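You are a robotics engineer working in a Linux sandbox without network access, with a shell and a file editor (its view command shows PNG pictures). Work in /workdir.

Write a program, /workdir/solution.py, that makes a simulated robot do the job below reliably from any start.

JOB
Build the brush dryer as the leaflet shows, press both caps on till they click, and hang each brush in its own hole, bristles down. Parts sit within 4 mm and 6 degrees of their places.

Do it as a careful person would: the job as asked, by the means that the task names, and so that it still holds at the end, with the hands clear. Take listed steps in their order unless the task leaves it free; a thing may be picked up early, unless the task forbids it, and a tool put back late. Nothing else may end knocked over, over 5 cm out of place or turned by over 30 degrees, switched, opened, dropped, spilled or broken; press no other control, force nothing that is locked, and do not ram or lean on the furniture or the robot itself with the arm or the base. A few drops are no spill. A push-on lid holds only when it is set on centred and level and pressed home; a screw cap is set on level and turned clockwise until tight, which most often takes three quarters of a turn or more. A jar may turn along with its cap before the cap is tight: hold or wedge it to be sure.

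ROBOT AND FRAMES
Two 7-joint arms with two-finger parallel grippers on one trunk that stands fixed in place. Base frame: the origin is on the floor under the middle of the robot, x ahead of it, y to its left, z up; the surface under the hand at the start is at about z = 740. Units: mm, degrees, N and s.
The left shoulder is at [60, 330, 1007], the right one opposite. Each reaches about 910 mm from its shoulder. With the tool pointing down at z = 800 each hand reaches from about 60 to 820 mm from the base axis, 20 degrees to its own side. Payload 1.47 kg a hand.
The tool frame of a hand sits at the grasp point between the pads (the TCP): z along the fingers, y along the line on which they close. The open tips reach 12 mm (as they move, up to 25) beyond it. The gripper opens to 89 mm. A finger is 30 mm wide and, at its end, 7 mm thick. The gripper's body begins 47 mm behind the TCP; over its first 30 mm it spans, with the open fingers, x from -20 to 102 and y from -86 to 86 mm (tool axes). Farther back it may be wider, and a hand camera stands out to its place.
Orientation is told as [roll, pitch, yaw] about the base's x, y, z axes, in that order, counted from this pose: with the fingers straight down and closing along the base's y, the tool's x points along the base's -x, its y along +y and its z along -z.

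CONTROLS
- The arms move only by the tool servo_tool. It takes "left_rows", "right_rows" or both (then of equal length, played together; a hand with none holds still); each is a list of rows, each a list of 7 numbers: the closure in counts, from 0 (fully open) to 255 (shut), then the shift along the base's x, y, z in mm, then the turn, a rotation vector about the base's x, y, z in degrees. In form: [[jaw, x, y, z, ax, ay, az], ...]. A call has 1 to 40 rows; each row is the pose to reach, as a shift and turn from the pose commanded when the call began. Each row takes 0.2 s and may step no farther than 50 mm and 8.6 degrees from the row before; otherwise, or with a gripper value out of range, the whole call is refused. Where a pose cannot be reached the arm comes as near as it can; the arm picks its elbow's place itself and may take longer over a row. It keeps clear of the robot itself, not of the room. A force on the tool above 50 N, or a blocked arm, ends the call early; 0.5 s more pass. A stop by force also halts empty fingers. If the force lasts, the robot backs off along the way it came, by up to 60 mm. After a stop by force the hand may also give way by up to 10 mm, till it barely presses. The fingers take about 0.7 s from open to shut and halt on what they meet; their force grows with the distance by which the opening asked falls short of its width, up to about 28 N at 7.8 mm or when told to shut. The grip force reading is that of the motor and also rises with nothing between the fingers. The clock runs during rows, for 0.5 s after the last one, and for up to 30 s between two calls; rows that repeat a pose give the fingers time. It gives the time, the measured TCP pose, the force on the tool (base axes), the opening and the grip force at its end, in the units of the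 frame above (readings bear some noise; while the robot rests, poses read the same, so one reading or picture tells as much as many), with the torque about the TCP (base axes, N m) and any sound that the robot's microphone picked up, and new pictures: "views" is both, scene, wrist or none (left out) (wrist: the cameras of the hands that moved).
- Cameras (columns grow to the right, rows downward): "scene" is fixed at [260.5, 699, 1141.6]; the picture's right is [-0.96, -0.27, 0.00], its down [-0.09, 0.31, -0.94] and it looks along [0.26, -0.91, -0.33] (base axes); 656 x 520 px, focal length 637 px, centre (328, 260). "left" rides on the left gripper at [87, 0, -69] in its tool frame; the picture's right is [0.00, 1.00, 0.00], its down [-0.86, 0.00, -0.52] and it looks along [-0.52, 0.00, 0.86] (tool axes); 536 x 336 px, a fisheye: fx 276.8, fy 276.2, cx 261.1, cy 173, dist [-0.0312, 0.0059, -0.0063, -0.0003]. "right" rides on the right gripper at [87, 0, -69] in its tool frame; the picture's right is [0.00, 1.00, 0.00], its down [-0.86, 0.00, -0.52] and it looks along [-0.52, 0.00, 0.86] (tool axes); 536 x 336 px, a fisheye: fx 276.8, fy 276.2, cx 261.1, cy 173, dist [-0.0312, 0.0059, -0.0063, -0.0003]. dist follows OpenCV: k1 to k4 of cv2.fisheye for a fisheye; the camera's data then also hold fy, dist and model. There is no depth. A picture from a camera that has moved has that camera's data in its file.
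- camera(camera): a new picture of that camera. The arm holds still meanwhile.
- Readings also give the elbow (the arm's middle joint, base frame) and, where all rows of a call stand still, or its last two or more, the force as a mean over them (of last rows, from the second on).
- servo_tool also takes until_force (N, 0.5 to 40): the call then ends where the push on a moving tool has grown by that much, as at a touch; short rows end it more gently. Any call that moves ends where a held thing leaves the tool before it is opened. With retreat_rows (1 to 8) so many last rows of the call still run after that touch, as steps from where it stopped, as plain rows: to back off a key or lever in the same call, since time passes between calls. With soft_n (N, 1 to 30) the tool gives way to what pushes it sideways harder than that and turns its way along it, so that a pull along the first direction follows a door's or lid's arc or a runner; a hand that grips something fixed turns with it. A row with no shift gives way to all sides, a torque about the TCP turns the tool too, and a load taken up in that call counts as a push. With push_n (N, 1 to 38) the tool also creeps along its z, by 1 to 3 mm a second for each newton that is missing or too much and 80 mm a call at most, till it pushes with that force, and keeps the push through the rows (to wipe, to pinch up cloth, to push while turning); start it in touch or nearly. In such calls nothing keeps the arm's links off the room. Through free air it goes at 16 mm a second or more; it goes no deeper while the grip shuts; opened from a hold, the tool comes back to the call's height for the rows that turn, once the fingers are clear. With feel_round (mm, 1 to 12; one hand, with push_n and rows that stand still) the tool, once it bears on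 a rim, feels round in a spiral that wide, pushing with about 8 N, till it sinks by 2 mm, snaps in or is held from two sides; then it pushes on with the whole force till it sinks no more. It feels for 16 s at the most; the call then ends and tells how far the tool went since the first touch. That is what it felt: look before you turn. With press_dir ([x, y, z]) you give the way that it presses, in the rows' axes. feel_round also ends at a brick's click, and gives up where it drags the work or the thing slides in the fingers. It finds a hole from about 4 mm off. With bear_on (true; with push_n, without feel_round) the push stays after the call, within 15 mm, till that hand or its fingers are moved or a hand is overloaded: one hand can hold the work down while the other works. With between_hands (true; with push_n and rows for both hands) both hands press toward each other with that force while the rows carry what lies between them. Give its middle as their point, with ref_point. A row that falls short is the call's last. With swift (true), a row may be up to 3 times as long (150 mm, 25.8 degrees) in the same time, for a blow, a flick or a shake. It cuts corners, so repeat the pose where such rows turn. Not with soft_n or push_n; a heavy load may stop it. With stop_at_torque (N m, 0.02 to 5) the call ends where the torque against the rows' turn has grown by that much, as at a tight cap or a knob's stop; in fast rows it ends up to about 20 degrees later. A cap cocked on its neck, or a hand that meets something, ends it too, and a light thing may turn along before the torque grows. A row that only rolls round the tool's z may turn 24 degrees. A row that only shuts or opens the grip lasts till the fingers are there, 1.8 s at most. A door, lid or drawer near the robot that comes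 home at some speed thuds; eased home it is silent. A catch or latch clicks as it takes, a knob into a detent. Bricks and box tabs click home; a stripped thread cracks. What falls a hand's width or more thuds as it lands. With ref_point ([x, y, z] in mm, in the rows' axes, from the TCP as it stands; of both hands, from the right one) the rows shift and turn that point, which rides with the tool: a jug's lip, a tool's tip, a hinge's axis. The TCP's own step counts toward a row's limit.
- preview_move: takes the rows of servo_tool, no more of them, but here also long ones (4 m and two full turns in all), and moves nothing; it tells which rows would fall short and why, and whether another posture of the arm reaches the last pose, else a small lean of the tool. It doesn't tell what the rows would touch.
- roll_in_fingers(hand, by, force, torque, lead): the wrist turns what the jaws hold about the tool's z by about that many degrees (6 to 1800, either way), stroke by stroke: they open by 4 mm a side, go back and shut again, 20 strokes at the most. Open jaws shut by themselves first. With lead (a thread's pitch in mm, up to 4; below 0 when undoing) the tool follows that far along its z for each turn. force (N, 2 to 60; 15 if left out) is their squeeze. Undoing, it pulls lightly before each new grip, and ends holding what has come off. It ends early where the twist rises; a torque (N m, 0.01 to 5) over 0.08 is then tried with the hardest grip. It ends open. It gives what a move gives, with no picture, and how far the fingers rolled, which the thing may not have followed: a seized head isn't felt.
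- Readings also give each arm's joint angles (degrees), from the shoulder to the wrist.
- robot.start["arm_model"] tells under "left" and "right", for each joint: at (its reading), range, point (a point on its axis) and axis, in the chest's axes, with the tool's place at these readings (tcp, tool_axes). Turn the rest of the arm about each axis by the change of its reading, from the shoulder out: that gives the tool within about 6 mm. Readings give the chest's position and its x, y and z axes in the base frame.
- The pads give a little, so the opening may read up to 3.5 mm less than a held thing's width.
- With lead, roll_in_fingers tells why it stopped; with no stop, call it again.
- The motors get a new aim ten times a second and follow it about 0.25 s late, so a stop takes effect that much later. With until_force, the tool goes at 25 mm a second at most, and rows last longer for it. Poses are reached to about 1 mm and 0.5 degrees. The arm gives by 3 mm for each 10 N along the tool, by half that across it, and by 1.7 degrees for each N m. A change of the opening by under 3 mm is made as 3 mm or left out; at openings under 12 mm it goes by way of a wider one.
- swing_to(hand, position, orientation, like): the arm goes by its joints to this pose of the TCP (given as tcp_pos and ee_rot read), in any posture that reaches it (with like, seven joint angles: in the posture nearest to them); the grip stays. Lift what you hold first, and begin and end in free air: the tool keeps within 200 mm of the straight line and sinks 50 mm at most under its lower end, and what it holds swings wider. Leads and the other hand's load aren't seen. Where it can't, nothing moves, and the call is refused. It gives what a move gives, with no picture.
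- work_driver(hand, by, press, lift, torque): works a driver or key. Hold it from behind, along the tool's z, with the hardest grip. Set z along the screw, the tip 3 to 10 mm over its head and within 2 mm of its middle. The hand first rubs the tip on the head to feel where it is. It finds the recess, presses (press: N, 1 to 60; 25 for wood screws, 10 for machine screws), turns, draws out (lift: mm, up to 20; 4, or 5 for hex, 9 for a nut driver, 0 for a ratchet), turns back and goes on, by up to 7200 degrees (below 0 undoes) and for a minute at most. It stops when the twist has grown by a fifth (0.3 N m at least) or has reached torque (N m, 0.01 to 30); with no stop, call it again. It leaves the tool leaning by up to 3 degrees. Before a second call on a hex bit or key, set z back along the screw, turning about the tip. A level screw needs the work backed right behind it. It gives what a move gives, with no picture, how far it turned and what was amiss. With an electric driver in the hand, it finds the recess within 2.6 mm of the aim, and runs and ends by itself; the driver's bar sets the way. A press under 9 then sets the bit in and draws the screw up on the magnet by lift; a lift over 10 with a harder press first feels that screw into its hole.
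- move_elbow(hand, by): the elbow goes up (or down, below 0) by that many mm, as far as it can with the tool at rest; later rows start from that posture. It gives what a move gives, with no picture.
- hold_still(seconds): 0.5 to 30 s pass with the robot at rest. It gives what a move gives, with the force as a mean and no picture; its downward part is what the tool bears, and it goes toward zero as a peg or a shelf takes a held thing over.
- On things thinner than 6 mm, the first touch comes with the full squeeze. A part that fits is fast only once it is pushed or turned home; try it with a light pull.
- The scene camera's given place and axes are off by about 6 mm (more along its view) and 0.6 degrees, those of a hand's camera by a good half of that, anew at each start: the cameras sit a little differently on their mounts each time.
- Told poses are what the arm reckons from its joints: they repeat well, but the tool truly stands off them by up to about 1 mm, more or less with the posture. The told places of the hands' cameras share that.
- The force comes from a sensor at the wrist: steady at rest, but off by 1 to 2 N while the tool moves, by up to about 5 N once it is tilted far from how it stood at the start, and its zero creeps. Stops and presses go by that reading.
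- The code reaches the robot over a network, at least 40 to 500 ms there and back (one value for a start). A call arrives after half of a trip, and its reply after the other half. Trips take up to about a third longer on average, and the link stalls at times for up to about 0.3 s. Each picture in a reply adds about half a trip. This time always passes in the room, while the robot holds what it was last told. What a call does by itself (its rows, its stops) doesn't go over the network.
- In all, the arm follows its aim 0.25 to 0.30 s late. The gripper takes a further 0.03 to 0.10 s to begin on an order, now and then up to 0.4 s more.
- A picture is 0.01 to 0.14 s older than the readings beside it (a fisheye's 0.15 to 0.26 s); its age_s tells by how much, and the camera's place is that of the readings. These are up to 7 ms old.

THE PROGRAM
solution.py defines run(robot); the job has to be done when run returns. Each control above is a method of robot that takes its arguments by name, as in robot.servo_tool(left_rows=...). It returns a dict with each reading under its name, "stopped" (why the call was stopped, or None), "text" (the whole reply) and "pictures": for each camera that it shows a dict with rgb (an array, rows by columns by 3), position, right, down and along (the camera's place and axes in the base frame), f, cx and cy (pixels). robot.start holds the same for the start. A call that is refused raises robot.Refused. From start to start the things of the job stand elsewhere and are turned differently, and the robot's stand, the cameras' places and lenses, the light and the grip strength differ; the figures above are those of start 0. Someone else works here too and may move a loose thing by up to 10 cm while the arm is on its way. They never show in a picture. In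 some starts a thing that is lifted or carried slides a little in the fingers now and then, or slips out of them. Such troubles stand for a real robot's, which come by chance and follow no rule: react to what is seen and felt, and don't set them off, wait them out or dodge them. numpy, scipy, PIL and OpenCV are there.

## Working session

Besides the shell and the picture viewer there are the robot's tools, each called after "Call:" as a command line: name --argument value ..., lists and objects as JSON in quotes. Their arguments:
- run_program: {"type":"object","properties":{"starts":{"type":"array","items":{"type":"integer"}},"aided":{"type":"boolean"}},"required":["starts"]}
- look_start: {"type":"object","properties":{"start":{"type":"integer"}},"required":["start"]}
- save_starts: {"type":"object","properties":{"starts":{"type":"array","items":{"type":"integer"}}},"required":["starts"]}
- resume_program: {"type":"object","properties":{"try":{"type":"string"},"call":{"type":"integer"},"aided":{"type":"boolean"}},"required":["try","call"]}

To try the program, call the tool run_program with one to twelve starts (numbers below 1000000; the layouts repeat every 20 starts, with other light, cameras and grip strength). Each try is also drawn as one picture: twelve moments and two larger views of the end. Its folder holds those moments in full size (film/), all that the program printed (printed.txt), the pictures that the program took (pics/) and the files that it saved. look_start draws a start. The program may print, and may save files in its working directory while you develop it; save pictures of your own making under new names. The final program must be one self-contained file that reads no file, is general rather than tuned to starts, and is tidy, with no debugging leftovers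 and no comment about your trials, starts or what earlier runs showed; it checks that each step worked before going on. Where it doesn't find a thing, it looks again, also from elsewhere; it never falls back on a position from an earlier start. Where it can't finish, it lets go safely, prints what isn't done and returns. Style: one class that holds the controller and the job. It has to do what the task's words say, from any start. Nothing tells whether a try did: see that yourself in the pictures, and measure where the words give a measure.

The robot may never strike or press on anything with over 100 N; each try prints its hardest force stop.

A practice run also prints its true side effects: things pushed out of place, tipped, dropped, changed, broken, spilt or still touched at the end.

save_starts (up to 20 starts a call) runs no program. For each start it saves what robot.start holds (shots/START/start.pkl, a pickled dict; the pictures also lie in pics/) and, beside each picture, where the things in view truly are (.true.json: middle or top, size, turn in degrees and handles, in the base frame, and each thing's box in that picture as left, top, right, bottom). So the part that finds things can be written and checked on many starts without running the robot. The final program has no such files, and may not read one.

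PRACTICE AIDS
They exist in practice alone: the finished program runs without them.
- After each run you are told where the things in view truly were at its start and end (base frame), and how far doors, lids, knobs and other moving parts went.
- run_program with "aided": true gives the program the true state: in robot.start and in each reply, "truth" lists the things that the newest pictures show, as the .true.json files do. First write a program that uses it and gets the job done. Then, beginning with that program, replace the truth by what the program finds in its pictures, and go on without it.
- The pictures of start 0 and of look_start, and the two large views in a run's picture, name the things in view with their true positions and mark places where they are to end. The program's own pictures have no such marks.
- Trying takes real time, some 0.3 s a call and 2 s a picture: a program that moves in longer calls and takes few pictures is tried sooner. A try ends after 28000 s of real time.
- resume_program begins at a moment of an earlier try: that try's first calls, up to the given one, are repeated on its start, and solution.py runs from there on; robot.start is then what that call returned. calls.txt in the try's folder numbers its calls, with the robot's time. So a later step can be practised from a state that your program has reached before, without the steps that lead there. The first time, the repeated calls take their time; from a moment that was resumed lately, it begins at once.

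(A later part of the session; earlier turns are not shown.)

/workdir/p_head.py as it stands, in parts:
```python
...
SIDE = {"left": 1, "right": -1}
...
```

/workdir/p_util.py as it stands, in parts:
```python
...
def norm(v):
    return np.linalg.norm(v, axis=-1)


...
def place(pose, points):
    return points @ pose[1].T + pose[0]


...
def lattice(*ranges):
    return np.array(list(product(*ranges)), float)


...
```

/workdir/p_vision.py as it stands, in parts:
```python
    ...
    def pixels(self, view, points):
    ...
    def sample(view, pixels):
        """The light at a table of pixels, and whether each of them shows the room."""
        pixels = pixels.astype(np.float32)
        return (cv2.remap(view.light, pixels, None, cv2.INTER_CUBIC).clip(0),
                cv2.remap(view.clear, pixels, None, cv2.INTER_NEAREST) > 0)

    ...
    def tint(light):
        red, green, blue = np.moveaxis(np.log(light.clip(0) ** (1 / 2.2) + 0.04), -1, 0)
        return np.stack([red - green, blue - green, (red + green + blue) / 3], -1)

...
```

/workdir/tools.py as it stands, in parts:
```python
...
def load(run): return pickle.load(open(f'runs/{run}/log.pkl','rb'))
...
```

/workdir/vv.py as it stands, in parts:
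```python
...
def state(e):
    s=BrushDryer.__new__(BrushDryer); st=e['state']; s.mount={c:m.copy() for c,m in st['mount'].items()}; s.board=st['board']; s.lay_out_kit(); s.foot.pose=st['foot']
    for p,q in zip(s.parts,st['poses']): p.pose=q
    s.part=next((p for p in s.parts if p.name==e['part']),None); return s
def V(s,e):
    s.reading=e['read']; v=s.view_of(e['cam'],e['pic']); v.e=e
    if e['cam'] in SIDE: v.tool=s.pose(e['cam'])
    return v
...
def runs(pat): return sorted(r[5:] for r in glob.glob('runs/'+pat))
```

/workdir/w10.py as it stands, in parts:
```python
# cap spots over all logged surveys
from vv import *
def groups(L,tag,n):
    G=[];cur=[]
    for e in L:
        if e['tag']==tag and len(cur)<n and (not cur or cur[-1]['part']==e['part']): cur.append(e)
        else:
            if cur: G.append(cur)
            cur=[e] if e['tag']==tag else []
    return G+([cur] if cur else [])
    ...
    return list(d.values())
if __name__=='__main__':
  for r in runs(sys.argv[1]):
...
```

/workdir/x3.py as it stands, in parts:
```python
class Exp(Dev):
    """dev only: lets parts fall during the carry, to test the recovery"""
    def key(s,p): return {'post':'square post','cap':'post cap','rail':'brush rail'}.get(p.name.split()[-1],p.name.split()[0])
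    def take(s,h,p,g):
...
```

View /workdir/v/a.png

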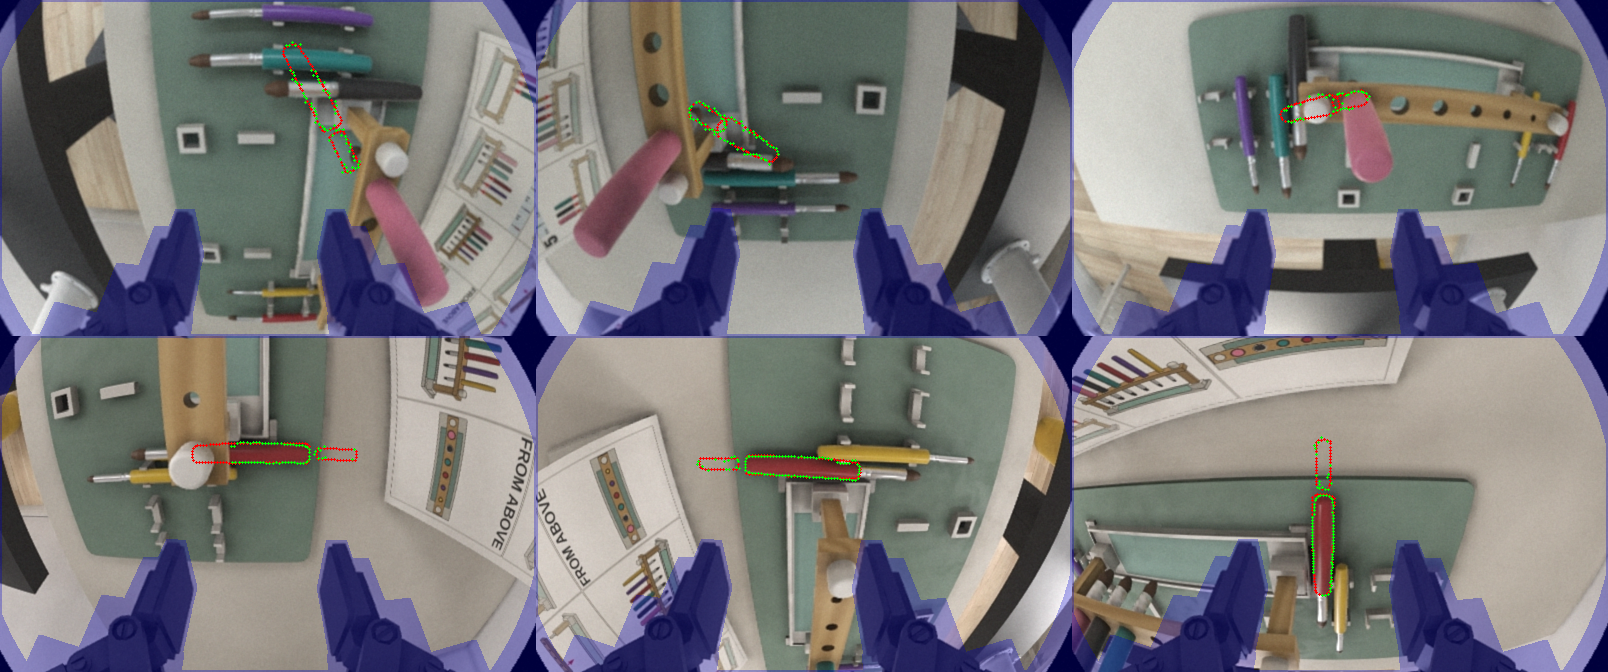

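```bash
cd /workdir && cat > w18.py <<'E'
# dataset of surveys for lost long parts
from vv import *
src=open('w10.py').read().replace('from vv import *','').split("if __name__")[0]; exec(src)
D=[]
for r in runs('029_*')+runs('030_*'):
    L=load(r); done=set()
    for G in groups(L,'survey',10):
        n=G[0]['part']
        if not n or 'cap' in n or n in done or len(G)<6: continue
        done.add(n); s=state(G[-1]); p=s.part; key={'post':'square post','rail':'brush rail'}.get(n.split()[-1],n.split()[0])
        if p.pose: continue
        c=[t for e in G for t in e['truth'] if key in t['name'] and all(not q.pose or q is p or q.material!=p.material or norm(place(q.pose,np.mean(q.block,1))-t['centre'])>9 for q in s.parts)]
        if not c or c[-1]['centre'][2]<700: continue
        X=[e for e in L if e['n']>G[-1]['n'] and e['tag']=='examine'][:3]
        nx=[e for e in L if e['n']>G[-1]['n'] and e['tag'] not in('examine','survey')][:1]
        D.append(dict(run=r,G=G,X=X,t=c[-1],found=nx and nx[0]['state']['poses'][s.parts.index(p)]))
print(len(D)); pickle.dump(D,open('v/lost.pkl','wb'))
E
python3 w18.py; cat > w19.py <<'E'
from vv import *
D=pickle.load(open('v/lost.pkl','rb'))
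np.set_printoptions(precision=2)
for r in runs('030_*'):
    L=load(r)
    for e in (L[0],L[5+2]):
        s=state(L[12]); v=V(s,e); o=[]
        Ps=[lattice(np.arange(-10,40,2),np.arange(244,259,2),(26,)),lattice(np.arange(-8,35,2),np.arange(222,232,2),(0,)),lattice(np.arange(-130,-70,4),np.arange(-40,40,4),(0,)),lattice(np.arange(-100,100,4),np.arange(310,360,4)*SIDE[e['cam']],(-8,))]
        for P in Ps:
            l,c=s.sample(v,s.pixels(v,place(s.board,P))[None]); t=s.tint(l[0][c[0]]); o.append(f"{np.median(t,0)}" if len(t) else '-')
        print(r[-2:],e['cam'][0],*o)
E
python3 w19.py
```

```text
58
60 l [-0.02  0.02 -1.17] [-0.13 -0.06 -1.09] [-0.14 -0.11 -0.67] [ 0.   -0.04 -0.05]
60 r [ 0.03 -0.03 -0.84] [ 0.29  0.47 -0.9 ] [-0.07 -0.14 -0.38] [ 0.06 -0.1  -0.05]
61 l [ 0.02 -0.03 -1.13] [-0.1  -0.11 -1.1 ] [-0.1  -0.16 -0.58] [ 0.03 -0.08 -0.04]
61 r [ 0.01 -0.02 -1.05] [ 0.24  0.45 -0.89] [-0.1  -0.13 -0.31] [ 0.04 -0.11 -0.02]
62 l [ 0.01  0.02 -1.14] [-0.11 -0.05 -1.01] [-0.11 -0.1  -0.6 ] [ 0.03 -0.03  0.02]
62 r [ 0.03  0.06 -1.12] [ 0.27  0.54 -0.96] [-0.1  -0.06 -0.34] [ 0.04 -0.02 -0.02]
63 l [-0.01  0.01 -1.17] [-0.13 -0.07 -1.04] [-0.14 -0.12 -0.63] [ 0.   -0.05 -0.01]
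63 r [ 0.01  0.01 -1.14] [ 0.23  0.51 -0.94] [-0.11 -0.09 -0.36] [ 0.02 -0.06 -0.05]
64 l [ 0.03 -0.01 -1.05] [-0.08 -0.08 -1.05] [-0.09 -0.13 -0.6 ] [ 0.05 -0.06 -0.01]
64 r [-0.05  0.03 -1.13] [ 0.16  0.49 -1.01] [-0.17 -0.07 -0.37] [-0.03 -0.05  0.04]
65 l [ 0.02 -0.02 -1.06] [-0.11 -0.1  -1.02] [-0.13 -0.12 -0.44] [ 0.03 -0.06 -0.  ]
65 r - - [-0.18 -0.08 -0.42] [-0.02 -0.03 -0.11]
66 l [ 0.  -0.  -1.2] [-0.12 -0.08 -1.07] [-0.13 -0.11 -0.68] [ 0.02 -0.05  0.  ]
66 r [-0.04  0.01 -0.67] [ 0.21  0.53 -0.86] [-0.16 -0.07 -0.32] [-0.01 -0.05 -0.1 ]
67 l [ 0.05  0.01 -1.09] [-0.08 -0.08 -1.06] [-0.08 -0.12 -0.65] [ 0.06 -0.05  0.02]
67 r [ 0.03  0.02 -0.67] [ 0.28  0.54 -0.75] [-0.09 -0.09 -0.29] [ 0.06 -0.05  0.  ]
68 l [ 0.01  0.01 -1.15] [-0.12 -0.07 -1.04] [-0.13 -0.12 -0.57] [ 0.02 -0.05  0.  ]
68 r [ 0.07 -0.02 -1.14] [ 0.29  0.48 -0.99] [-0.06 -0.12 -0.36] [ 0.08 -0.1  -0.07]
69 l [ 0.03 -0.   -1.14] [-0.1  -0.08 -1.02] [-0.11 -0.12 -0.68] [ 0.04 -0.05  0.01]
69 r [-0.01  0.   -0.97] [ 0.23  0.5  -0.93] [-0.14 -0.1  -0.41] [ 0.01 -0.06 -0.01]
72 l [ 0.04 -0.05 -1.15] [-0.08 -0.12 -1.07] [-0.09 -0.15 -0.65] [ 0.05 -0.09 -0.04]
72 r [ 0.03 -0.   -1.09] [ 0.24  0.47 -0.99] [-0.09 -0.1  -0.37] [ 0.05 -0.07 -0.03]
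74 l [-0.02  0.03 -1.12] [-0.15 -0.06 -1.08] [-0.15 -0.09 -0.69] [-0.01 -0.03 -0.05]
74 r [ 0.03  0.01 -1.21] [ 0.24  0.49 -1.07] [-0.09 -0.09 -0.35] [ 0.05 -0.06 -0.  ]
```

```bash
cd /workdir && cat mk.sh && cat p_head.py p_util.py p_motion.py p_kit.py
```

```text
#!/bin/bash
cd /workdir; cat p_head.py p_util.py p_motion.py p_kit.py p_plan.py p_vision.py p_find.py p_job.py p_tail.py "$@" > solution.py && python3 -c "import solution" && wc -l solution.py
"""Builds the brush dryer (posts, rail, caps) and hangs the six brushes in it.

Lengths are in mm, angles in degrees. A pose is a pair (point, rotation matrix). A part's own
frame has z up as the part sits in the finished dryer.
"""
from contextlib import suppress
from itertools import product
from types import SimpleNamespace

import cv2
import numpy as np
from scipy import ndimage
from scipy.spatial.transform import Rotation

UP = np.array([0.0, 0.0, 1.0])
FINGERS_DOWN = np.diag([-1.0, 1.0, -1.0])
SIDE = {"left": 1, "right": -1}
OTHER = {"left": "right", "right": "left"}
TABLE_HEIGHT = 740
CAMERA_ON_HAND = np.array([87.0, 0.0, -69.0])
FULL_GAP, LOOKING_GAP = 88.8, 60
TAKING_PLAY, LEAVING_PLAY = 11, 7  # how much wider than a part the fingers open
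STAND_OFF, LEVEL = 70, 88.5
ATTEMPTS = 6

# The kit, in the frame of its work board (origin in the middle of the top, x away from the robot).
BOARD_HALF, BOARD_THICKNESS = (140, 280), 8
FOOT_X, POST_Y, SOCKET_FLOOR, SOCKET_TOP = 55, 118, 6, 26
POST_LENGTH, RAIL_THICKNESS = 84, 14
BRUSHES = {  # handle diameter, length below the handle, y of the cradle, y of the hole
    "pink": (23, 70, -207, 87.5), "black": (21, 64, 251, 52.5), "teal": (19, 66, 167, 17.5),
    "red": (17, 61, -249, -17.5), "purple": (15, 62, 209, -52.5), "yellow": (13, 55, -165, -87.5)}

TINTS = {  # log red/green, log blue/green, log brightness
    "board": (-0.13, -0.10, -0.50), "shadow": (-0.10, -0.06, -1.00),
    "white": (0.02, -0.03, 0.00), "wood": (0.20, -0.35, -0.25),
    "pink": (0.44, 0.15, -0.25), "black": (0.01, 0.01, -1.05), "teal": (-0.63, -0.02, -0.65),
    "red": (0.78, 0.04, -0.75), "purple": (0.29, 0.54, -0.60), "yellow": (0.18, -0.84, -0.45)}

# From where the left hand views the whole board: x, y, z, heading, tilt. The right hand mirrors it.
SURVEY = ((-20, 250, 230, 0, 20), (-40, 70, 240, -90, 0), (-40, 70, 180, 0, 0), (-40, 70, 240, 90, 0),
          (-40, 0, 230, 0, 25))

# How far off a guess may be: three shifts and three turns.
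AT_REST = (4, 4, 0.3, 0.2, 0.2, 3)
IN_SEAT = (3, 3, 2, 2, 2, 2)
ANYHOW = (10, 10, 8, 8, 8, 8)
def vec(*values):
    return np.array(values, float)


def norm(v):
    return np.linalg.norm(v, axis=-1)


def unit(v):
    return v / (norm(v)[..., None] + 1e-12)


def turn(axis, degrees):
    """Rotation matrix about an axis given as a vector or as 'x', 'y' or 'z'."""
    axis = np.eye(3)["xyz".index(axis)] if isinstance(axis, str) else axis
    return cv2.Rodrigues(np.radians(degrees) * unit(axis))[0]


def turn_vector(rotation):
    return Rotation.from_matrix(rotation).as_rotvec(degrees=True)


def roll_pitch_yaw(axes):
    """The robot's three angles for these tool axes; also right where the tool is level."""
    rotation = axes @ FINGERS_DOWN
    roll = np.degrees(np.arctan2(rotation[2, 1], rotation[2, 2]))
    rest = rotation @ turn("x", -roll)
    return [float(roll), *np.degrees(np.arctan2([-rest[2, 0], -rest[0, 1]], [rest[2, 2], rest[1, 1]])).tolist()]


def aim(heading, tilt=0.0):
    """Tool axes with the camera toward `heading`; tilt 0 points down, 90 is level, camera on top."""
    return turn("z", 180 + heading) @ turn("y", tilt) @ FINGERS_DOWN


def wrap(degrees, period=360.0):
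    return (degrees + period / 2) % period - period / 2


def compose(outer, inner):
    return outer[0] + outer[1] @ inner[0], outer[1] @ inner[1]


def invert(pose):
    return -pose[1].T @ pose[0], pose[1].T


def place(pose, points):
    return points @ pose[1].T + pose[0]


def nudge(pose, change, frame, pivot):
    """The pose shifted and turned (about its point `pivot`) by six numbers given in the axes `frame`."""
    rotation = cv2.Rodrigues(np.radians(frame @ change[3:]))[0] @ pose[1]
    return place(pose, pivot) + frame @ change[:3] - rotation @ pivot, rotation


def backed(pose, by=STAND_OFF):
    return pose[0] - by * pose[1][:, 2], pose[1]


def is_level(axes):
    return axes[2, 2] > -0.4


def upright(x=0.0, y=0.0, z=0.0):
    return vec(x, y, z), np.eye(3)


def lattice(*ranges):
    return np.array(list(product(*ranges)), float)


def lathe(*profile, y=0.0):
    """Points of a round body about z, from pairs of radius and height."""
    angles = np.arange(24) * np.pi / 12
    return np.array([(r * np.cos(a), y + r * np.sin(a), z) for r, z in profile for a in angles])


def piece(points, material=None, hole=False):
    """A convex piece of a thing whose outline shows in pictures. Without a material any edge will do."""
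    return SimpleNamespace(points=points, material=material, hole=hole)


def moved(pieces, pose):
    return [piece(place(pose, shape.points), shape.material, shape.hole) for shape in pieces]


def filled(block, spacing):
    """Points all through a block, which is given by its ranges along x, y and z."""
    return lattice(*(np.linspace(low, high, int(np.ceil(abs(high - low) / spacing)) + 1) for low, high in block))


def blobs(excess, merit):
    """Masks of the three best connected regions where this table is above zero."""
    labels, count = ndimage.label(excess > 0)
    merits = ndimage.labeled_comprehension(excess, labels, np.arange(count) + 1, merit, float, 0) if count else []
    return [labels == index + 1 for index in np.argsort(merits)[:-4:-1]]


def along(direction):
    """Axes for a thing that lies with its z in this direction: its x points down."""
    sideways = unit(np.cross(UP, direction))
    return np.c_[np.cross(sideways, direction), sideways, direction]


class BrushDryer:
    """Controller and job. A step that does not go as planned raises RuntimeError."""

    def __init__(self, robot):
        self.robot = robot
        self.reading = dict(robot.start)
        self.jaw = {hand: 0 for hand in SIDE}
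        self.goal = {hand: self.pose(hand) for hand in SIDE}
        self.mount = {camera: np.zeros(6) for camera in (*SIDE, "scene")}
        self.active = self.held = self.board = None
        self.caps_home = 0  # counted by ear: a cap snaps on and pops off
        self.parts = []

    # ------------------------------------------------------------------ kinematics

    def forward(self, hand, joints):
        """Tool pose, and each joint's point and axis, at these joint angles."""
        model = self.robot.start["arm_model"][hand]
        axes = unit(np.array(model["axis"], float))
        rotation, shift = np.eye(3), vec(*self.robot.start["chest position"])
        points, directions = [], []
        for point, axis, angle in zip(np.array(model["point"], float), axes, joints - np.array(model["at"])):
            points.append(rotation @ point + shift)
            directions.append(rotation @ axis)
            step = turn(axis, angle)
            shift = shift + rotation @ (point - step @ point)
            rotation = rotation @ step
        return (rotation @ vec(*model["tcp"]) + shift, rotation @ np.array(model["tool_axes"]).T,
                np.array(points), np.array(directions))

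    def posture(self, hand, point, axes):
        """Joint angles for a pose with the elbow up, or None if the arm cannot take it."""
        limits = np.array(self.robot.start["arm_model"][hand]["range"], float)
        low, high = limits[:, 0] + 4, limits[:, 1] - 4
        side = SIDE[hand]
        wrist = point - 247 * axes[:, 2]
        if -side * wrist[1] > max(wrist[0] - 40, 100):  # across the trunk
            return None
        swing = np.degrees(np.arctan2(330 - side * wrist[1], wrist[0] - 60))
        heading = np.degrees(np.arctan2(axes[0, 1], -axes[1, 1]))
        joints = vec(swing, 15, 0, 125, -120, 55, 130) if is_level(axes) else \
            vec(swing, 15, 0, 110, 0, 55, np.clip(wrap(heading + side * swing) * side, low[6], high[6]))
        for count in range(60):
            reached, reached_axes, points, directions = self.forward(hand, joints)
            error = np.r_[point - reached, 300 * np.radians(turn_vector(axes @ reached_axes.T))]
            jacobian = np.vstack([np.cross(directions, reached - points).T, 300 * directions.T])
            inverse = jacobian.T @ np.linalg.inv(jacobian @ jacobian.T + 200 * np.eye(6))
            wish = np.maximum(low + 20 - joints, 0) - np.maximum(joints - high + 20, 0)
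            wish[[0, 2]] += 0.25 * vec(swing - joints[0], -joints[2])
            change = np.degrees(inverse @ error) + (np.eye(7) - inverse @ jacobian) @ wish * 0.5 * (count < 45)
            joints = np.clip(joints + change * min(1.0, 12 / (np.abs(change).max() + 1e-9)), low, high)
        return joints if norm(error) < 1 and joints[3] > 25 else None

    # ------------------------------------------------------------------ motion

    def call(self, control, **arguments):
        try:
            reply = getattr(self.robot, control)(**arguments)
        except self.robot.Refused as refusal:
            raise RuntimeError(f"{control} was refused: {refusal}") from None
        self.reading.update(reply)
        self.caps_home += ("snap" in reply.get("text", "")) - ("pop" in reply.get("text", ""))
        return reply

    def pose(self, hand):
        angles = Rotation.from_euler("xyz", self.reading[hand + "_ee_rot"], degrees=True)
        return vec(*self.reading[hand + "_tcp_pos"]), angles.as_matrix() @ FINGERS_DOWN

    def gap(self, hand):
        return self.reading[hand + "_finger_gap"]

    def play(self, hand, path, **options):
        """Follows a list of poses, one to a row. Tells whether a touch that was asked for ended it."""
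        for first in range(0, len(path), 40):
            origin, axes = self.goal[hand]
            part = path[first:first + 40]
            rows = [[self.jaw[hand], *map(float, point - origin), *map(float, turn_vector(turned @ axes.T))]
                    for point, turned in part]
            stopped = self.call("servo_tool", **{hand + "_rows": rows}, **options)["stopped"]
            point, turned = self.pose(hand)
            end, end_axes = part[-1]
            if stopped and "as much as was asked" in stopped:
                way = unit(end - origin)
                self.goal[hand] = origin + way * ((point - origin) @ way), end_axes
                return True
            yields = "push_n" in options or "soft_n" in options
            short = "out of reach" in self.reading["text"] and norm(point - end) > 2.5
            astray = norm(point - end) > 30 or norm(turn_vector(turned @ end_axes.T)) > 3
            self.goal[hand] = (point, turned) if stopped or yields or short or astray else part[-1]
            if stopped or not yields and (short or astray):
                raise RuntimeError(f"the {hand} hand did not arrive ({stopped or 'out of reach'})")
        return False

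    def make_good(self, hand):
        """In free air: takes up what the hand stands off its goal, as it does after a hard push."""
        point, axes = self.goal[hand]
        if norm(self.pose(hand)[0] - point) > 1.8:
            self.goal[hand] = self.pose(hand)
            self.move(hand, point, axes)

    def move(self, hand, point=None, axes=None, step=40.0, gap=None, hold=0, **options):
        """Straight move, `step` mm to a row, then `hold` rows at rest."""
        origin, start = self.goal[hand]
        shift = np.zeros(3) if point is None else point - origin
        twist = np.zeros(3) if axes is None else turn_vector(axes @ start.T)
        if gap is not None:
            self.jaw[hand] = int(np.clip(255 * (1 - gap / FULL_GAP), 0, 255))
        count = int(np.ceil(max(norm(shift) / step, norm(twist) / 8, 1)))
        path = [(origin + shift * part, turn(twist, norm(twist) * part) @ start)
                for part in np.arange(1, count + 1) / count]
        return self.play(hand, path + path[-1:] * hold, **options)

    def shift(self, hand, by, **options):
        return self.move(hand, self.goal[hand][0] + by, **options)

    def swings(self, hand, origin, pose, length=160, angle=30):
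        """Splits a straight way into short swings: the tool's pose and the joint angles after each."""
        target = self.posture(hand, *pose)
        if target is None:
            raise RuntimeError(f"the {hand} hand cannot reach {pose[0].round()}")
        joints = vec(*self.reading[hand + "_joint angles"])
        count = int(np.ceil(max(norm(pose[0] - origin) / length, (np.abs(target - joints) / angle)[:6].max(),
                                abs(target - joints)[6] / (3 * angle))))
        steps = zip(np.linspace(origin, pose[0], count + 1)[1:-1], np.linspace(joints, target, count + 1)[1:-1])
        return [((point, self.forward(hand, like)[1]), like) for point, like in steps] + [(pose, target)]

    def travel(self, hand, pose):
        """Straight way through free air, in swings that keep the elbow up and the wrist unwound."""
        for (point, axes), like in self.swings(hand, self.goal[hand][0], pose):
            stopped = self.call("swing_to", hand=hand, position=point.tolist(), orientation=roll_pitch_yaw(axes),
                                like=like.tolist())["stopped"]
            if stopped or norm(self.pose(hand)[0] - point) > 5:
                self.goal[hand] = self.pose(hand)
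                raise RuntimeError(f"the {hand} hand did not arrive ({stopped or 'out of reach'})")
            self.goal[hand] = point, axes

    # ------------------------------------------------------------------ the kit

    def lay_out_kit(self):
        """Describes the parts, in the leaflet's order, each at the place where the board keeps it.

        A part goes to `seat` in the frame of its `base`, which is known by its `marks`. It meets the base
        `entry` above the seat and counts as in within `home` of it. A grasp is a handicap, the tool's tilt,
        a height on the part's axis and the depth of that point along the fingers. `spins` are the sides from which the
        part can be taken, `turns` the ways in which it can sit.
        """
        def part(name, stored, rounding=0, **facts):
            return SimpleNamespace(name=name, pose=stored and compose(self.board, stored), rounding=rounding,
                                   done=False, attempts=0, **facts)

        any_way, square, sides = np.arange(-180, 180, 5), (0, 90, -90, 180), (POST_Y, -POST_Y)
        self.foot = part("foot", upright(FOOT_X), pieces=[
            piece(lattice((-8.4, 8.4), (y - 8.4, y + 8.4), (SOCKET_TOP,)), "white", hole=True) for y in sides])
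        self.posts = [part(
            f"{hand} post", upright(-104, 85 * side), material="wood", width=16, block=((-8, 8), (-8, 8), (0, 109)),
            pieces=[piece(lattice((-8, 8), (-8, 8), (0, POST_LENGTH)), "wood"),
                    piece(lathe((4, POST_LENGTH), (4, 108), (3, 109)))],
            grasps=[(0, 0, 74, 0), (30, LEVEL, 76, 18.5), (50, 80, 72, 21), (50, -45, 62, 31)], spins=square, turns=square,
            base=self.foot, marks=self.foot.pieces, seat=vec(0, POST_Y * side, SOCKET_FLOOR),
            entry=20, home=8, force=8) for hand, side in SIDE.items()]
        standing = [piece(lattice((-8, 8), (y - 8, y + 8), (SOCKET_TOP, SOCKET_FLOOR + POST_LENGTH)), "wood")
                    for y in sides]
        holes = [(y, diameter - 5.5) for diameter, _, _, y in BRUSHES.values()] + [(y, 8.6) for y in sides]
        rail = (-15, 15), (-132, 132), (0, RAIL_THICKNESS)
        self.rail = part(
            "rail", upright(-38, 0, 10), material="wood", width=30, block=rail, pieces=[piece(lattice(*rail), "wood")]
            + [piece(lathe((bore / 2, RAIL_THICKNESS), y=y), "wood", hole=True) for y, bore in holes],
            grasps=[(0, 0, 20, 0), (30, 0, 26.5, 0)], spins=(90, -90), turns=(0,),
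            base=self.foot, marks=standing, seat=vec(0, 0, SOCKET_FLOOR + POST_LENGTH), entry=25, home=6, force=8)
        self.caps = [part(
            f"{hand} cap", None, material=None, width=19, block=((-9, 9), (-9, 9), (0, 17)),
            pieces=[piece(lathe((9.5, 0), (9.5, 15), (7.3, 17)))],
            grasps=[(0, 0, 29, 0), (40, 0, 35, 0), (60, 35, 13.5, 20),
                    (0, LEVEL, 16.5, 18), (20, LEVEL, 13, 18), (40, LEVEL, 9.5, 18)],
            spins=any_way, turns=any_way, base=self.rail, marks=self.rail.pieces, seat=vec(0, POST_Y * side, RAIL_THICKNESS + 0.5),
            entry=10.5, home=8.5, force=8) for hand, side in SIDE.items()]
        self.brushes = []
        for colour, (diameter, below, cradle_y, hole_y) in BRUSHES.items():
            radius = diameter / 2
            handle = lathe((radius, 0), (radius, 66), (radius - 1.5, 95), (radius - 2.3, 97.2), (radius - 4, 98))
            self.brushes.append(part(
                f"{colour} brush", (vec(-32, cradle_y, 9.5 + radius), along(vec(1, 0, 0))), material=colour,
                width=diameter, block=((-radius, radius), (-radius, radius), (-below, 98)), rounding=radius,
                pieces=[piece(handle, colour), piece(lathe((radius - 3.5, -45), (radius - 3.5, -10)))],
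                grasps=[(off + shallow, LEVEL, height, depth) for off, height in ((0, 43), (5, 37), (40, 58), (80, 78), (80, 22))
                        for shallow, depth in ((0, 13), (4, 16), (40, 18), (70, 20.5))],
                spins=any_way, turns=any_way, base=self.rail, marks=self.rail.pieces,
                seat=vec(0, hole_y, RAIL_THICKNESS), entry=below, home=4, force=3))
        self.parts = [*self.posts, self.rail, *self.caps, *self.brushes]

    def clutter(self, without=None):
        """The blocks that stand on the board and round it, each with its pose and the radius of its edges."""
        leaflet = compose(self.board, (vec(180, 0, -8), turn("y", 36))), ((0, 200), (-260, 260), (0, 330)), 0
        blocks = [((14, 99), (-141, 141), (0, 12)), ((-600, 600), (-900, -500), (-8, 900)),
                  ((-140, 140), (-280, 280), (-40, 0)), ((-600, 600), (-900, 900), (-900, -BOARD_THICKNESS))]
        for side in (1, -1):
            blocks += [((40, 70), (103 * side, 133 * side), (0, SOCKET_TOP)),
                       ((-118, -90), (71 * side, 99 * side), (0, 12)), ((-54, -21), (80 * side, 90 * side), (0, 10))]
        for diameter, _, y, _ in BRUSHES.values():
            blocks += [(x, (y - diameter / 2 - 4.5, y + diameter / 2 + 4.5), (0, diameter + 8))
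                       for x in ((-21, -13), (40, 47))]
        return [leaflet] + [(self.board, block, 0) for block in blocks] + [
            (part.pose, part.block, part.rounding) for part in self.parts if part.pose and part is not without]

    def ground(self, points):
        """Points of the board's frame, set down on the board or the table."""
        beside = (np.abs(points[..., :2]) - 5 > BOARD_HALF).any(-1, keepdims=True)
        return place(self.board, points * (1, 1, 0) - BOARD_THICKNESS * UP * beside)

    @staticmethod
    def seat(part, angle=0, raised=0):
        return compose(part.base.pose, (part.seat + UP * raised, turn("z", angle)))

    def sits(self, part):
        """Whether the part was last seen in its seat. A cap may still wait to be pressed home."""
        point, axes = compose(invert(self.seat(part)), part.pose)
        return bool(norm(point[:2]) < 4 and -4 < point[2] < part.home and axes[2, 2] > np.cos(np.radians(6))
                    and (part is not self.rail or axes[0, 0] > np.cos(np.radians(6))))
```

```bash
cd /workdir && cat p_plan.py p_vision.py
```

```text
    # ------------------------------------------------------------------ room to move

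    @staticmethod
    def finger_blocks(gap):
        """The blocks that make up the two fingers, in the tool frame."""
        tip = np.interp(gap, (30, 44, 67, 89), (25, 23.7, 19.3, 12))
        blocks = [((-13, 15), (0, 7), (0, -13)), ((-14, 16), (0, 13), (-13, -40)),
                  ((-17, 17), (0, 22), (-36, -75)), ((-8, 8), (22, 50), (-55, -85))]
        return [(x, side * (vec(*y) + gap / 2), vec(*z) + tip) for x, y, z in blocks for side in (1, -1)]

    def hand_points(self, gap):
        """Points all over a hand, in the tool frame: fingers, body, side box, camera and wrist."""
        body = [((-24, 34), (-54, 54), (-47, -75)), ((-60, 0), (-35, 35), (-75, -125)),
                ((30, 115), (-20, 20), (-54, -105))]
        return np.vstack([*(filled(block, 7) for block in self.finger_blocks(gap)), *(filled(b, 15) for b in body),
                          lathe((42, -90), (46, -105), *product((25, 50), range(-120, -270, -15)))])

    def room(self, hand, points, without=None):
        """How far these points of a hand stay from each thing about; below 0 where they reach into it."""
        other_hand = (self.rest(OTHER[hand]), ((-60, 115), (-90, 90), (-400, 25)), 0)
        distances = []
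        for (point, axes), block, rounding in self.clutter(without) + [other_hand]:
            low, high = np.sort(block).T[..., None]
            beyond = np.abs(axes.T @ (points - point).T - (low + high) / 2) - (high - low) / 2 + rounding
            distances.append(np.min(np.sqrt((beyond.clip(0) ** 2).sum(0)) + beyond.max(0).clip(max=0)) - rounding)
        return np.array(distances)

    def rest(self, hand):
        return vec(430, self.board[0][1] + 330 * SIDE[hand], 1100), aim(0)

    def go(self, hand, pose, gap=None):
        """Takes a hand to a pose by the lowest way that is clear. The other hand makes room first."""
        if self.active == OTHER[hand]:
            self.go(self.active, self.rest(self.active))
        self.active = hand
        start = self.goal[hand]
        points = self.hand_points(self.gap(hand))
        if self.held:
            points = np.vstack([points, place(invert(self.held.grip), filled(self.held.part.block, 8))])
        for height in range(int(min(start[0][2], pose[0][2])), 1120, 20):
            up, over = ((point + UP * max(height - point[2], 0), axes) for point, axes in (start, pose))
            way = [(point, start[1]) for point in np.linspace(start[0], up[0], 4)] \
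                + [step for step, _ in self.swings(hand, up[0], over, 25, 5)]
            clouds = [place(step, points) for step in way]
            ends = place(start, points), place(pose, points)
            if all(self.room(hand, cloud).min() >= min(20, *(0.3 * norm(cloud - end).max() - 3 for end in ends))
                   for cloud in clouds):
                break
        else:
            up, over = ((point + UP * max(1120 - point[2], 0), axes) for point, axes in (start, pose))
        if up[0][2] > start[0][2]:
            self.move(hand, *up, step=30)
        self.travel(hand, over)
        if over[0][2] > pose[0][2] or gap is not None and abs(gap - self.gap(hand)) > 3:
            self.move(hand, *pose, step=25, gap=gap)

    def hands_for(self, point):
        """Both hands, first the one on whose side the point lies."""
        return sorted(SIDE, key=lambda hand: -SIDE[hand] * (point[1] - 0.9 * self.board[0][1]))

    def choose(self, hand, part, poses, gap):
        """Picks the handiest of these tool poses. Gives its cost and its index, or None if none will do."""
        points, ranking = self.hand_points(gap), []
        for index, pose in enumerate(poses):
            level = is_level(pose[1])
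            usual = aim(4 * SIDE[hand], LEVEL) if level else aim(-SIDE[hand])
            awkward = norm(turn_vector(pose[1] @ usual.T))
            if not level or awkward < 30:
                room = self.room(hand, place(pose, points), without=part)
                if room.min() > 0.5:
                    ranking.append((np.sum((6 - room).clip(0) ** 2) + awkward * (awkward / 10 if level else 0.2), index))
        return next((choice for choice in sorted(ranking)[:20] if all(
            self.posture(hand, *backed(poses[choice[1]], by)) is not None for by in (0, STAND_OFF))), None)

    def plan(self, part, grasps, targets, raised=0):
        """Chooses a hand, its pose on the part (the grip) and one of these poses to bring the part to, or None."""
        hands = self.hands_for((part.pose[0] + targets[0][0]) / 2)
        best, least = None, np.inf
        for (hand, farther), (handicap, tilt, height, depth) in product(
                zip(hands, (50, 0) if part.attempts > 3 else (0, 50)), grasps):
            cost = farther + handicap
            grips = [backed((UP * height, aim(spin, tilt)), depth) for spin in part.spins]
            taking = cost < least and self.choose(
                hand, part, [compose(part.pose, grip) for grip in grips], part.width + TAKING_PLAY)
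            leaving = taking and cost + taking[0] < least and self.choose(
                hand, part, [compose((point + raised * UP, axes), grips[taking[1]]) for point, axes in targets],
                part.width + LEAVING_PLAY)
            if leaving and cost + taking[0] + leaving[0] < least:
                best, least = (hand, grips[taking[1]], targets[leaving[1]]), cost + taking[0] + leaving[0]
        return best

    # ------------------------------------------------------------------ pictures

    def view_of(self, camera, picture):
        """A picture as linear light, with its camera's told pose and the pixels that show the room."""
        left, _, right = np.linalg.svd(np.array([picture["right"], picture["down"], picture["along"]], float).T)
        light = cv2.GaussianBlur((picture["rgb"] / np.float32(255)) ** 2.2, (0, 0), 0.7)
        view = SimpleNamespace(camera=camera, lens=picture, told=(vec(*picture["position"]), left @ right),
                               light=light, clear=np.ones(light.shape[:2], np.uint8))
        if camera in SIDE:
            view.told = place(self.pose(camera), CAMERA_ON_HAND), view.told[1]
            rows, columns = np.indices(view.clear.shape)
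            view.clear[np.hypot(rows - picture["cy"], columns - picture["cx"]) > 1.02 * picture["f"]] = 0
            for finger in self.finger_blocks(self.gap(camera)):
                seen = self.pixels(view, place(self.pose(camera), lattice(*finger)))
                cv2.fillConvexPoly(view.clear, cv2.convexHull(np.int32(seen.round())), 0)
        view.clear = cv2.erode(view.clear, np.ones((5, 5)), borderValue=0)
        view.light /= np.percentile(view.light[view.clear > 0, 1], 85)
        return view

    def look(self, camera):
        self.call("hold_still", seconds=0.5)
        return self.view_of(camera, self.call("camera", camera=camera)["pictures"][camera])

    def eye(self, view):
        return nudge(view.told, self.mount[view.camera], view.told[1], np.zeros(3))

    def pixels(self, view, points):
        x, y, z = np.moveaxis(place(invert(self.eye(view)), points), -1, 0)
        lens, off_axis = view.lens, np.hypot(x, y) + 1e-9
        if "dist" in lens:
            angle = np.minimum(np.arctan2(off_axis, z), 1.4)
            scale = angle * np.polyval([*lens["dist"][::-1], 1], angle ** 2) / off_axis
        else:
            scale = 1 / np.maximum(z, 1)
        return np.stack([lens["cx"] + lens["f"] * scale * x, lens["cy"] + lens.get("fy", lens["f"]) * scale * y], -1)

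    @staticmethod
    def sample(view, pixels):
        """The light at a table of pixels, and whether each of them shows the room."""
        pixels = pixels.astype(np.float32)
        return (cv2.remap(view.light, pixels, None, cv2.INTER_CUBIC).clip(0),
                cv2.remap(view.clear, pixels, None, cv2.INTER_NEAREST) > 0)

    @staticmethod
    def tint(light):
        red, green, blue = np.moveaxis(np.log(light.clip(0) ** (1 / 2.2) + 0.04), -1, 0)
        return np.stack([red - green, blue - green, (red + green + blue) / 3], -1)

    def looks_like(self, light, material, leeway=0.0):
        """Tells for each of these colours whether no other material is nearer in tint by more than `leeway`."""
        tint = self.tint(light)
        distance = {name: norm((tint - typical) * (1, 1, 0.2)) for name, typical in TINTS.items()}
        return distance[material] <= np.min(list(distance.values()), 0) + leeway

    def outline(self, view, shape, pose):
        """Points on a piece's outline as this view has it: in the thing's frame, as pixels, outward normals."""
        rays = shape.points - place(invert(pose), self.eye(view)[0])
        ahead = unit(unit(rays).mean(0))
        across = unit(np.cross(ahead, np.eye(3)[np.abs(ahead).argmin()]))
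        flat = np.c_[rays @ across, rays @ np.cross(ahead, across)] / (rays @ ahead)[:, None]
        order = cv2.convexHull(np.float32(1000 * flat), returnPoints=False).ravel()
        order = np.r_[order, order[0]]
        corners = shape.points[order]
        length = np.r_[0, np.cumsum(norm(np.diff(unit(rays[order]), axis=0)))] * view.lens["f"]
        stops = np.linspace(0, length[-1], int(np.clip(length[-1] / 3, 12, 200)), endpoint=False) + 0.5
        points, onward = (np.stack([np.interp(at, length, values) for values in corners.T], -1)
                          for at in (stops, stops + 0.1))
        pixels = self.pixels(view, place(pose, points))
        return points, pixels, unit(self.pixels(view, place(pose, onward)) - pixels)[:, ::-1] * (1, -1)

    def edges(self, view, shape, pose, reach):
        """Seeks a piece's edge within `reach` pixels of its outline. Also counts the outline's points in sight."""
        points, pixels, normals = self.outline(view, shape, pose)
        steps = np.arange(-reach - 3, reach + 3.1, 0.5)
        lines = pixels[:, None] + steps[:, None] * normals[:, None]
        aside = normals[:, None, ::-1] * (1, -1)
        light, clear = self.sample(view, lines)
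        light = (light + self.sample(view, lines + aside)[0] + self.sample(view, lines - aside)[0]) / 3
        inner, outer = light[:, :-10], light[:, 10:]
        fall = norm(light[:, 4:-6] - light[:, 6:-4])
        good = clear[:, 5:-5] & (fall > 0.03 * light[:, 5:-5].max(-1) + 0.003)
        if shape.hole:
            good &= self.looks_like(outer, shape.material, 0.15) & (light[:, 4:-6] < light[:, 6:-4])[..., 0]
        elif shape.material:
            good &= self.looks_like(inner, shape.material, 0.15) & ~self.looks_like(outer, shape.material)
        before, peak, after = fall[:, :-2], fall[:, 1:-1], fall[:, 2:]
        merit = peak * (good[:, 1:-1] & (peak >= before) & (peak >= after)) / (1 + (steps[6:-6] / reach) ** 2)
        best = np.arange(len(points)), merit.argmax(1)
        offset = steps[6:-6][best[1]] + (before - after)[best] / np.minimum(4 * (before + after - 2 * peak)[best], -1e-9)
        in_sight = clear[:, len(steps) // 2]
        found = in_sight & (merit[best] > 0)
        return SimpleNamespace(view=view, points=points[found], normals=normals[found], in_sight=in_sight.sum(),
                               pixels=(pixels + offset[:, None] * normals)[found])

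    def fit(self, views, pieces, guess, slack, frame=np.eye(3), reach=8, calibrate=None):
        """Moves a model onto its edges in the views. Gives the pose and the share of its outline that matches.

        `slack` tells how far the guess may be off: three shifts and three turns in the axes `frame`.
        With `calibrate`, the mount of that camera is fitted along with the pose.
        """
        pivot = np.vstack([shape.points for shape in pieces]).mean(0)
        spread = np.r_[slack, [5, 5, 8, 0.7, 0.7, 0.7] if calibrate else []]

        def posed(change):
            if calibrate:
                self.mount[calibrate] = change[6:] * spread[6:]
            return nudge(guess, change[:6] * spread[:6], frame, pivot)

        def misses(change):
            pose = posed(change)
            return np.concatenate([((self.pixels(view, place(pose, points)) - pixels) * normals).sum(1)
                                   for view, points, pixels, normals in marks])

        change = np.zeros(len(spread))
        for width in (reach, reach, max(reach // 2, 2), 3, 2):
            found = [[self.edges(view, shape, posed(change), width) for shape in pieces] for view in views]
            marks = [(view, *(np.vstack([getattr(edge, name) for edge in edges])
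                              for name in ("points", "pixels", "normals"))) for view, edges in zip(views, found)]
            for _ in range(4):
                miss = misses(change)
                slopes = np.stack([misses(change + 1e-3 * step) - miss for step in np.eye(len(change))], 1) / 1e-3
                weighted = slopes.T / (1 + (miss / (width / 4)) ** 2) / (1 + len(miss) / 60)
                change -= np.linalg.solve(weighted @ slopes + np.eye(len(change)), weighted @ miss + change)
        in_sight = sum(edge.in_sight for edges in found for edge in edges)
        return posed(change), (np.abs(misses(change)) < 1.2).sum() / max(in_sight, 20)
```

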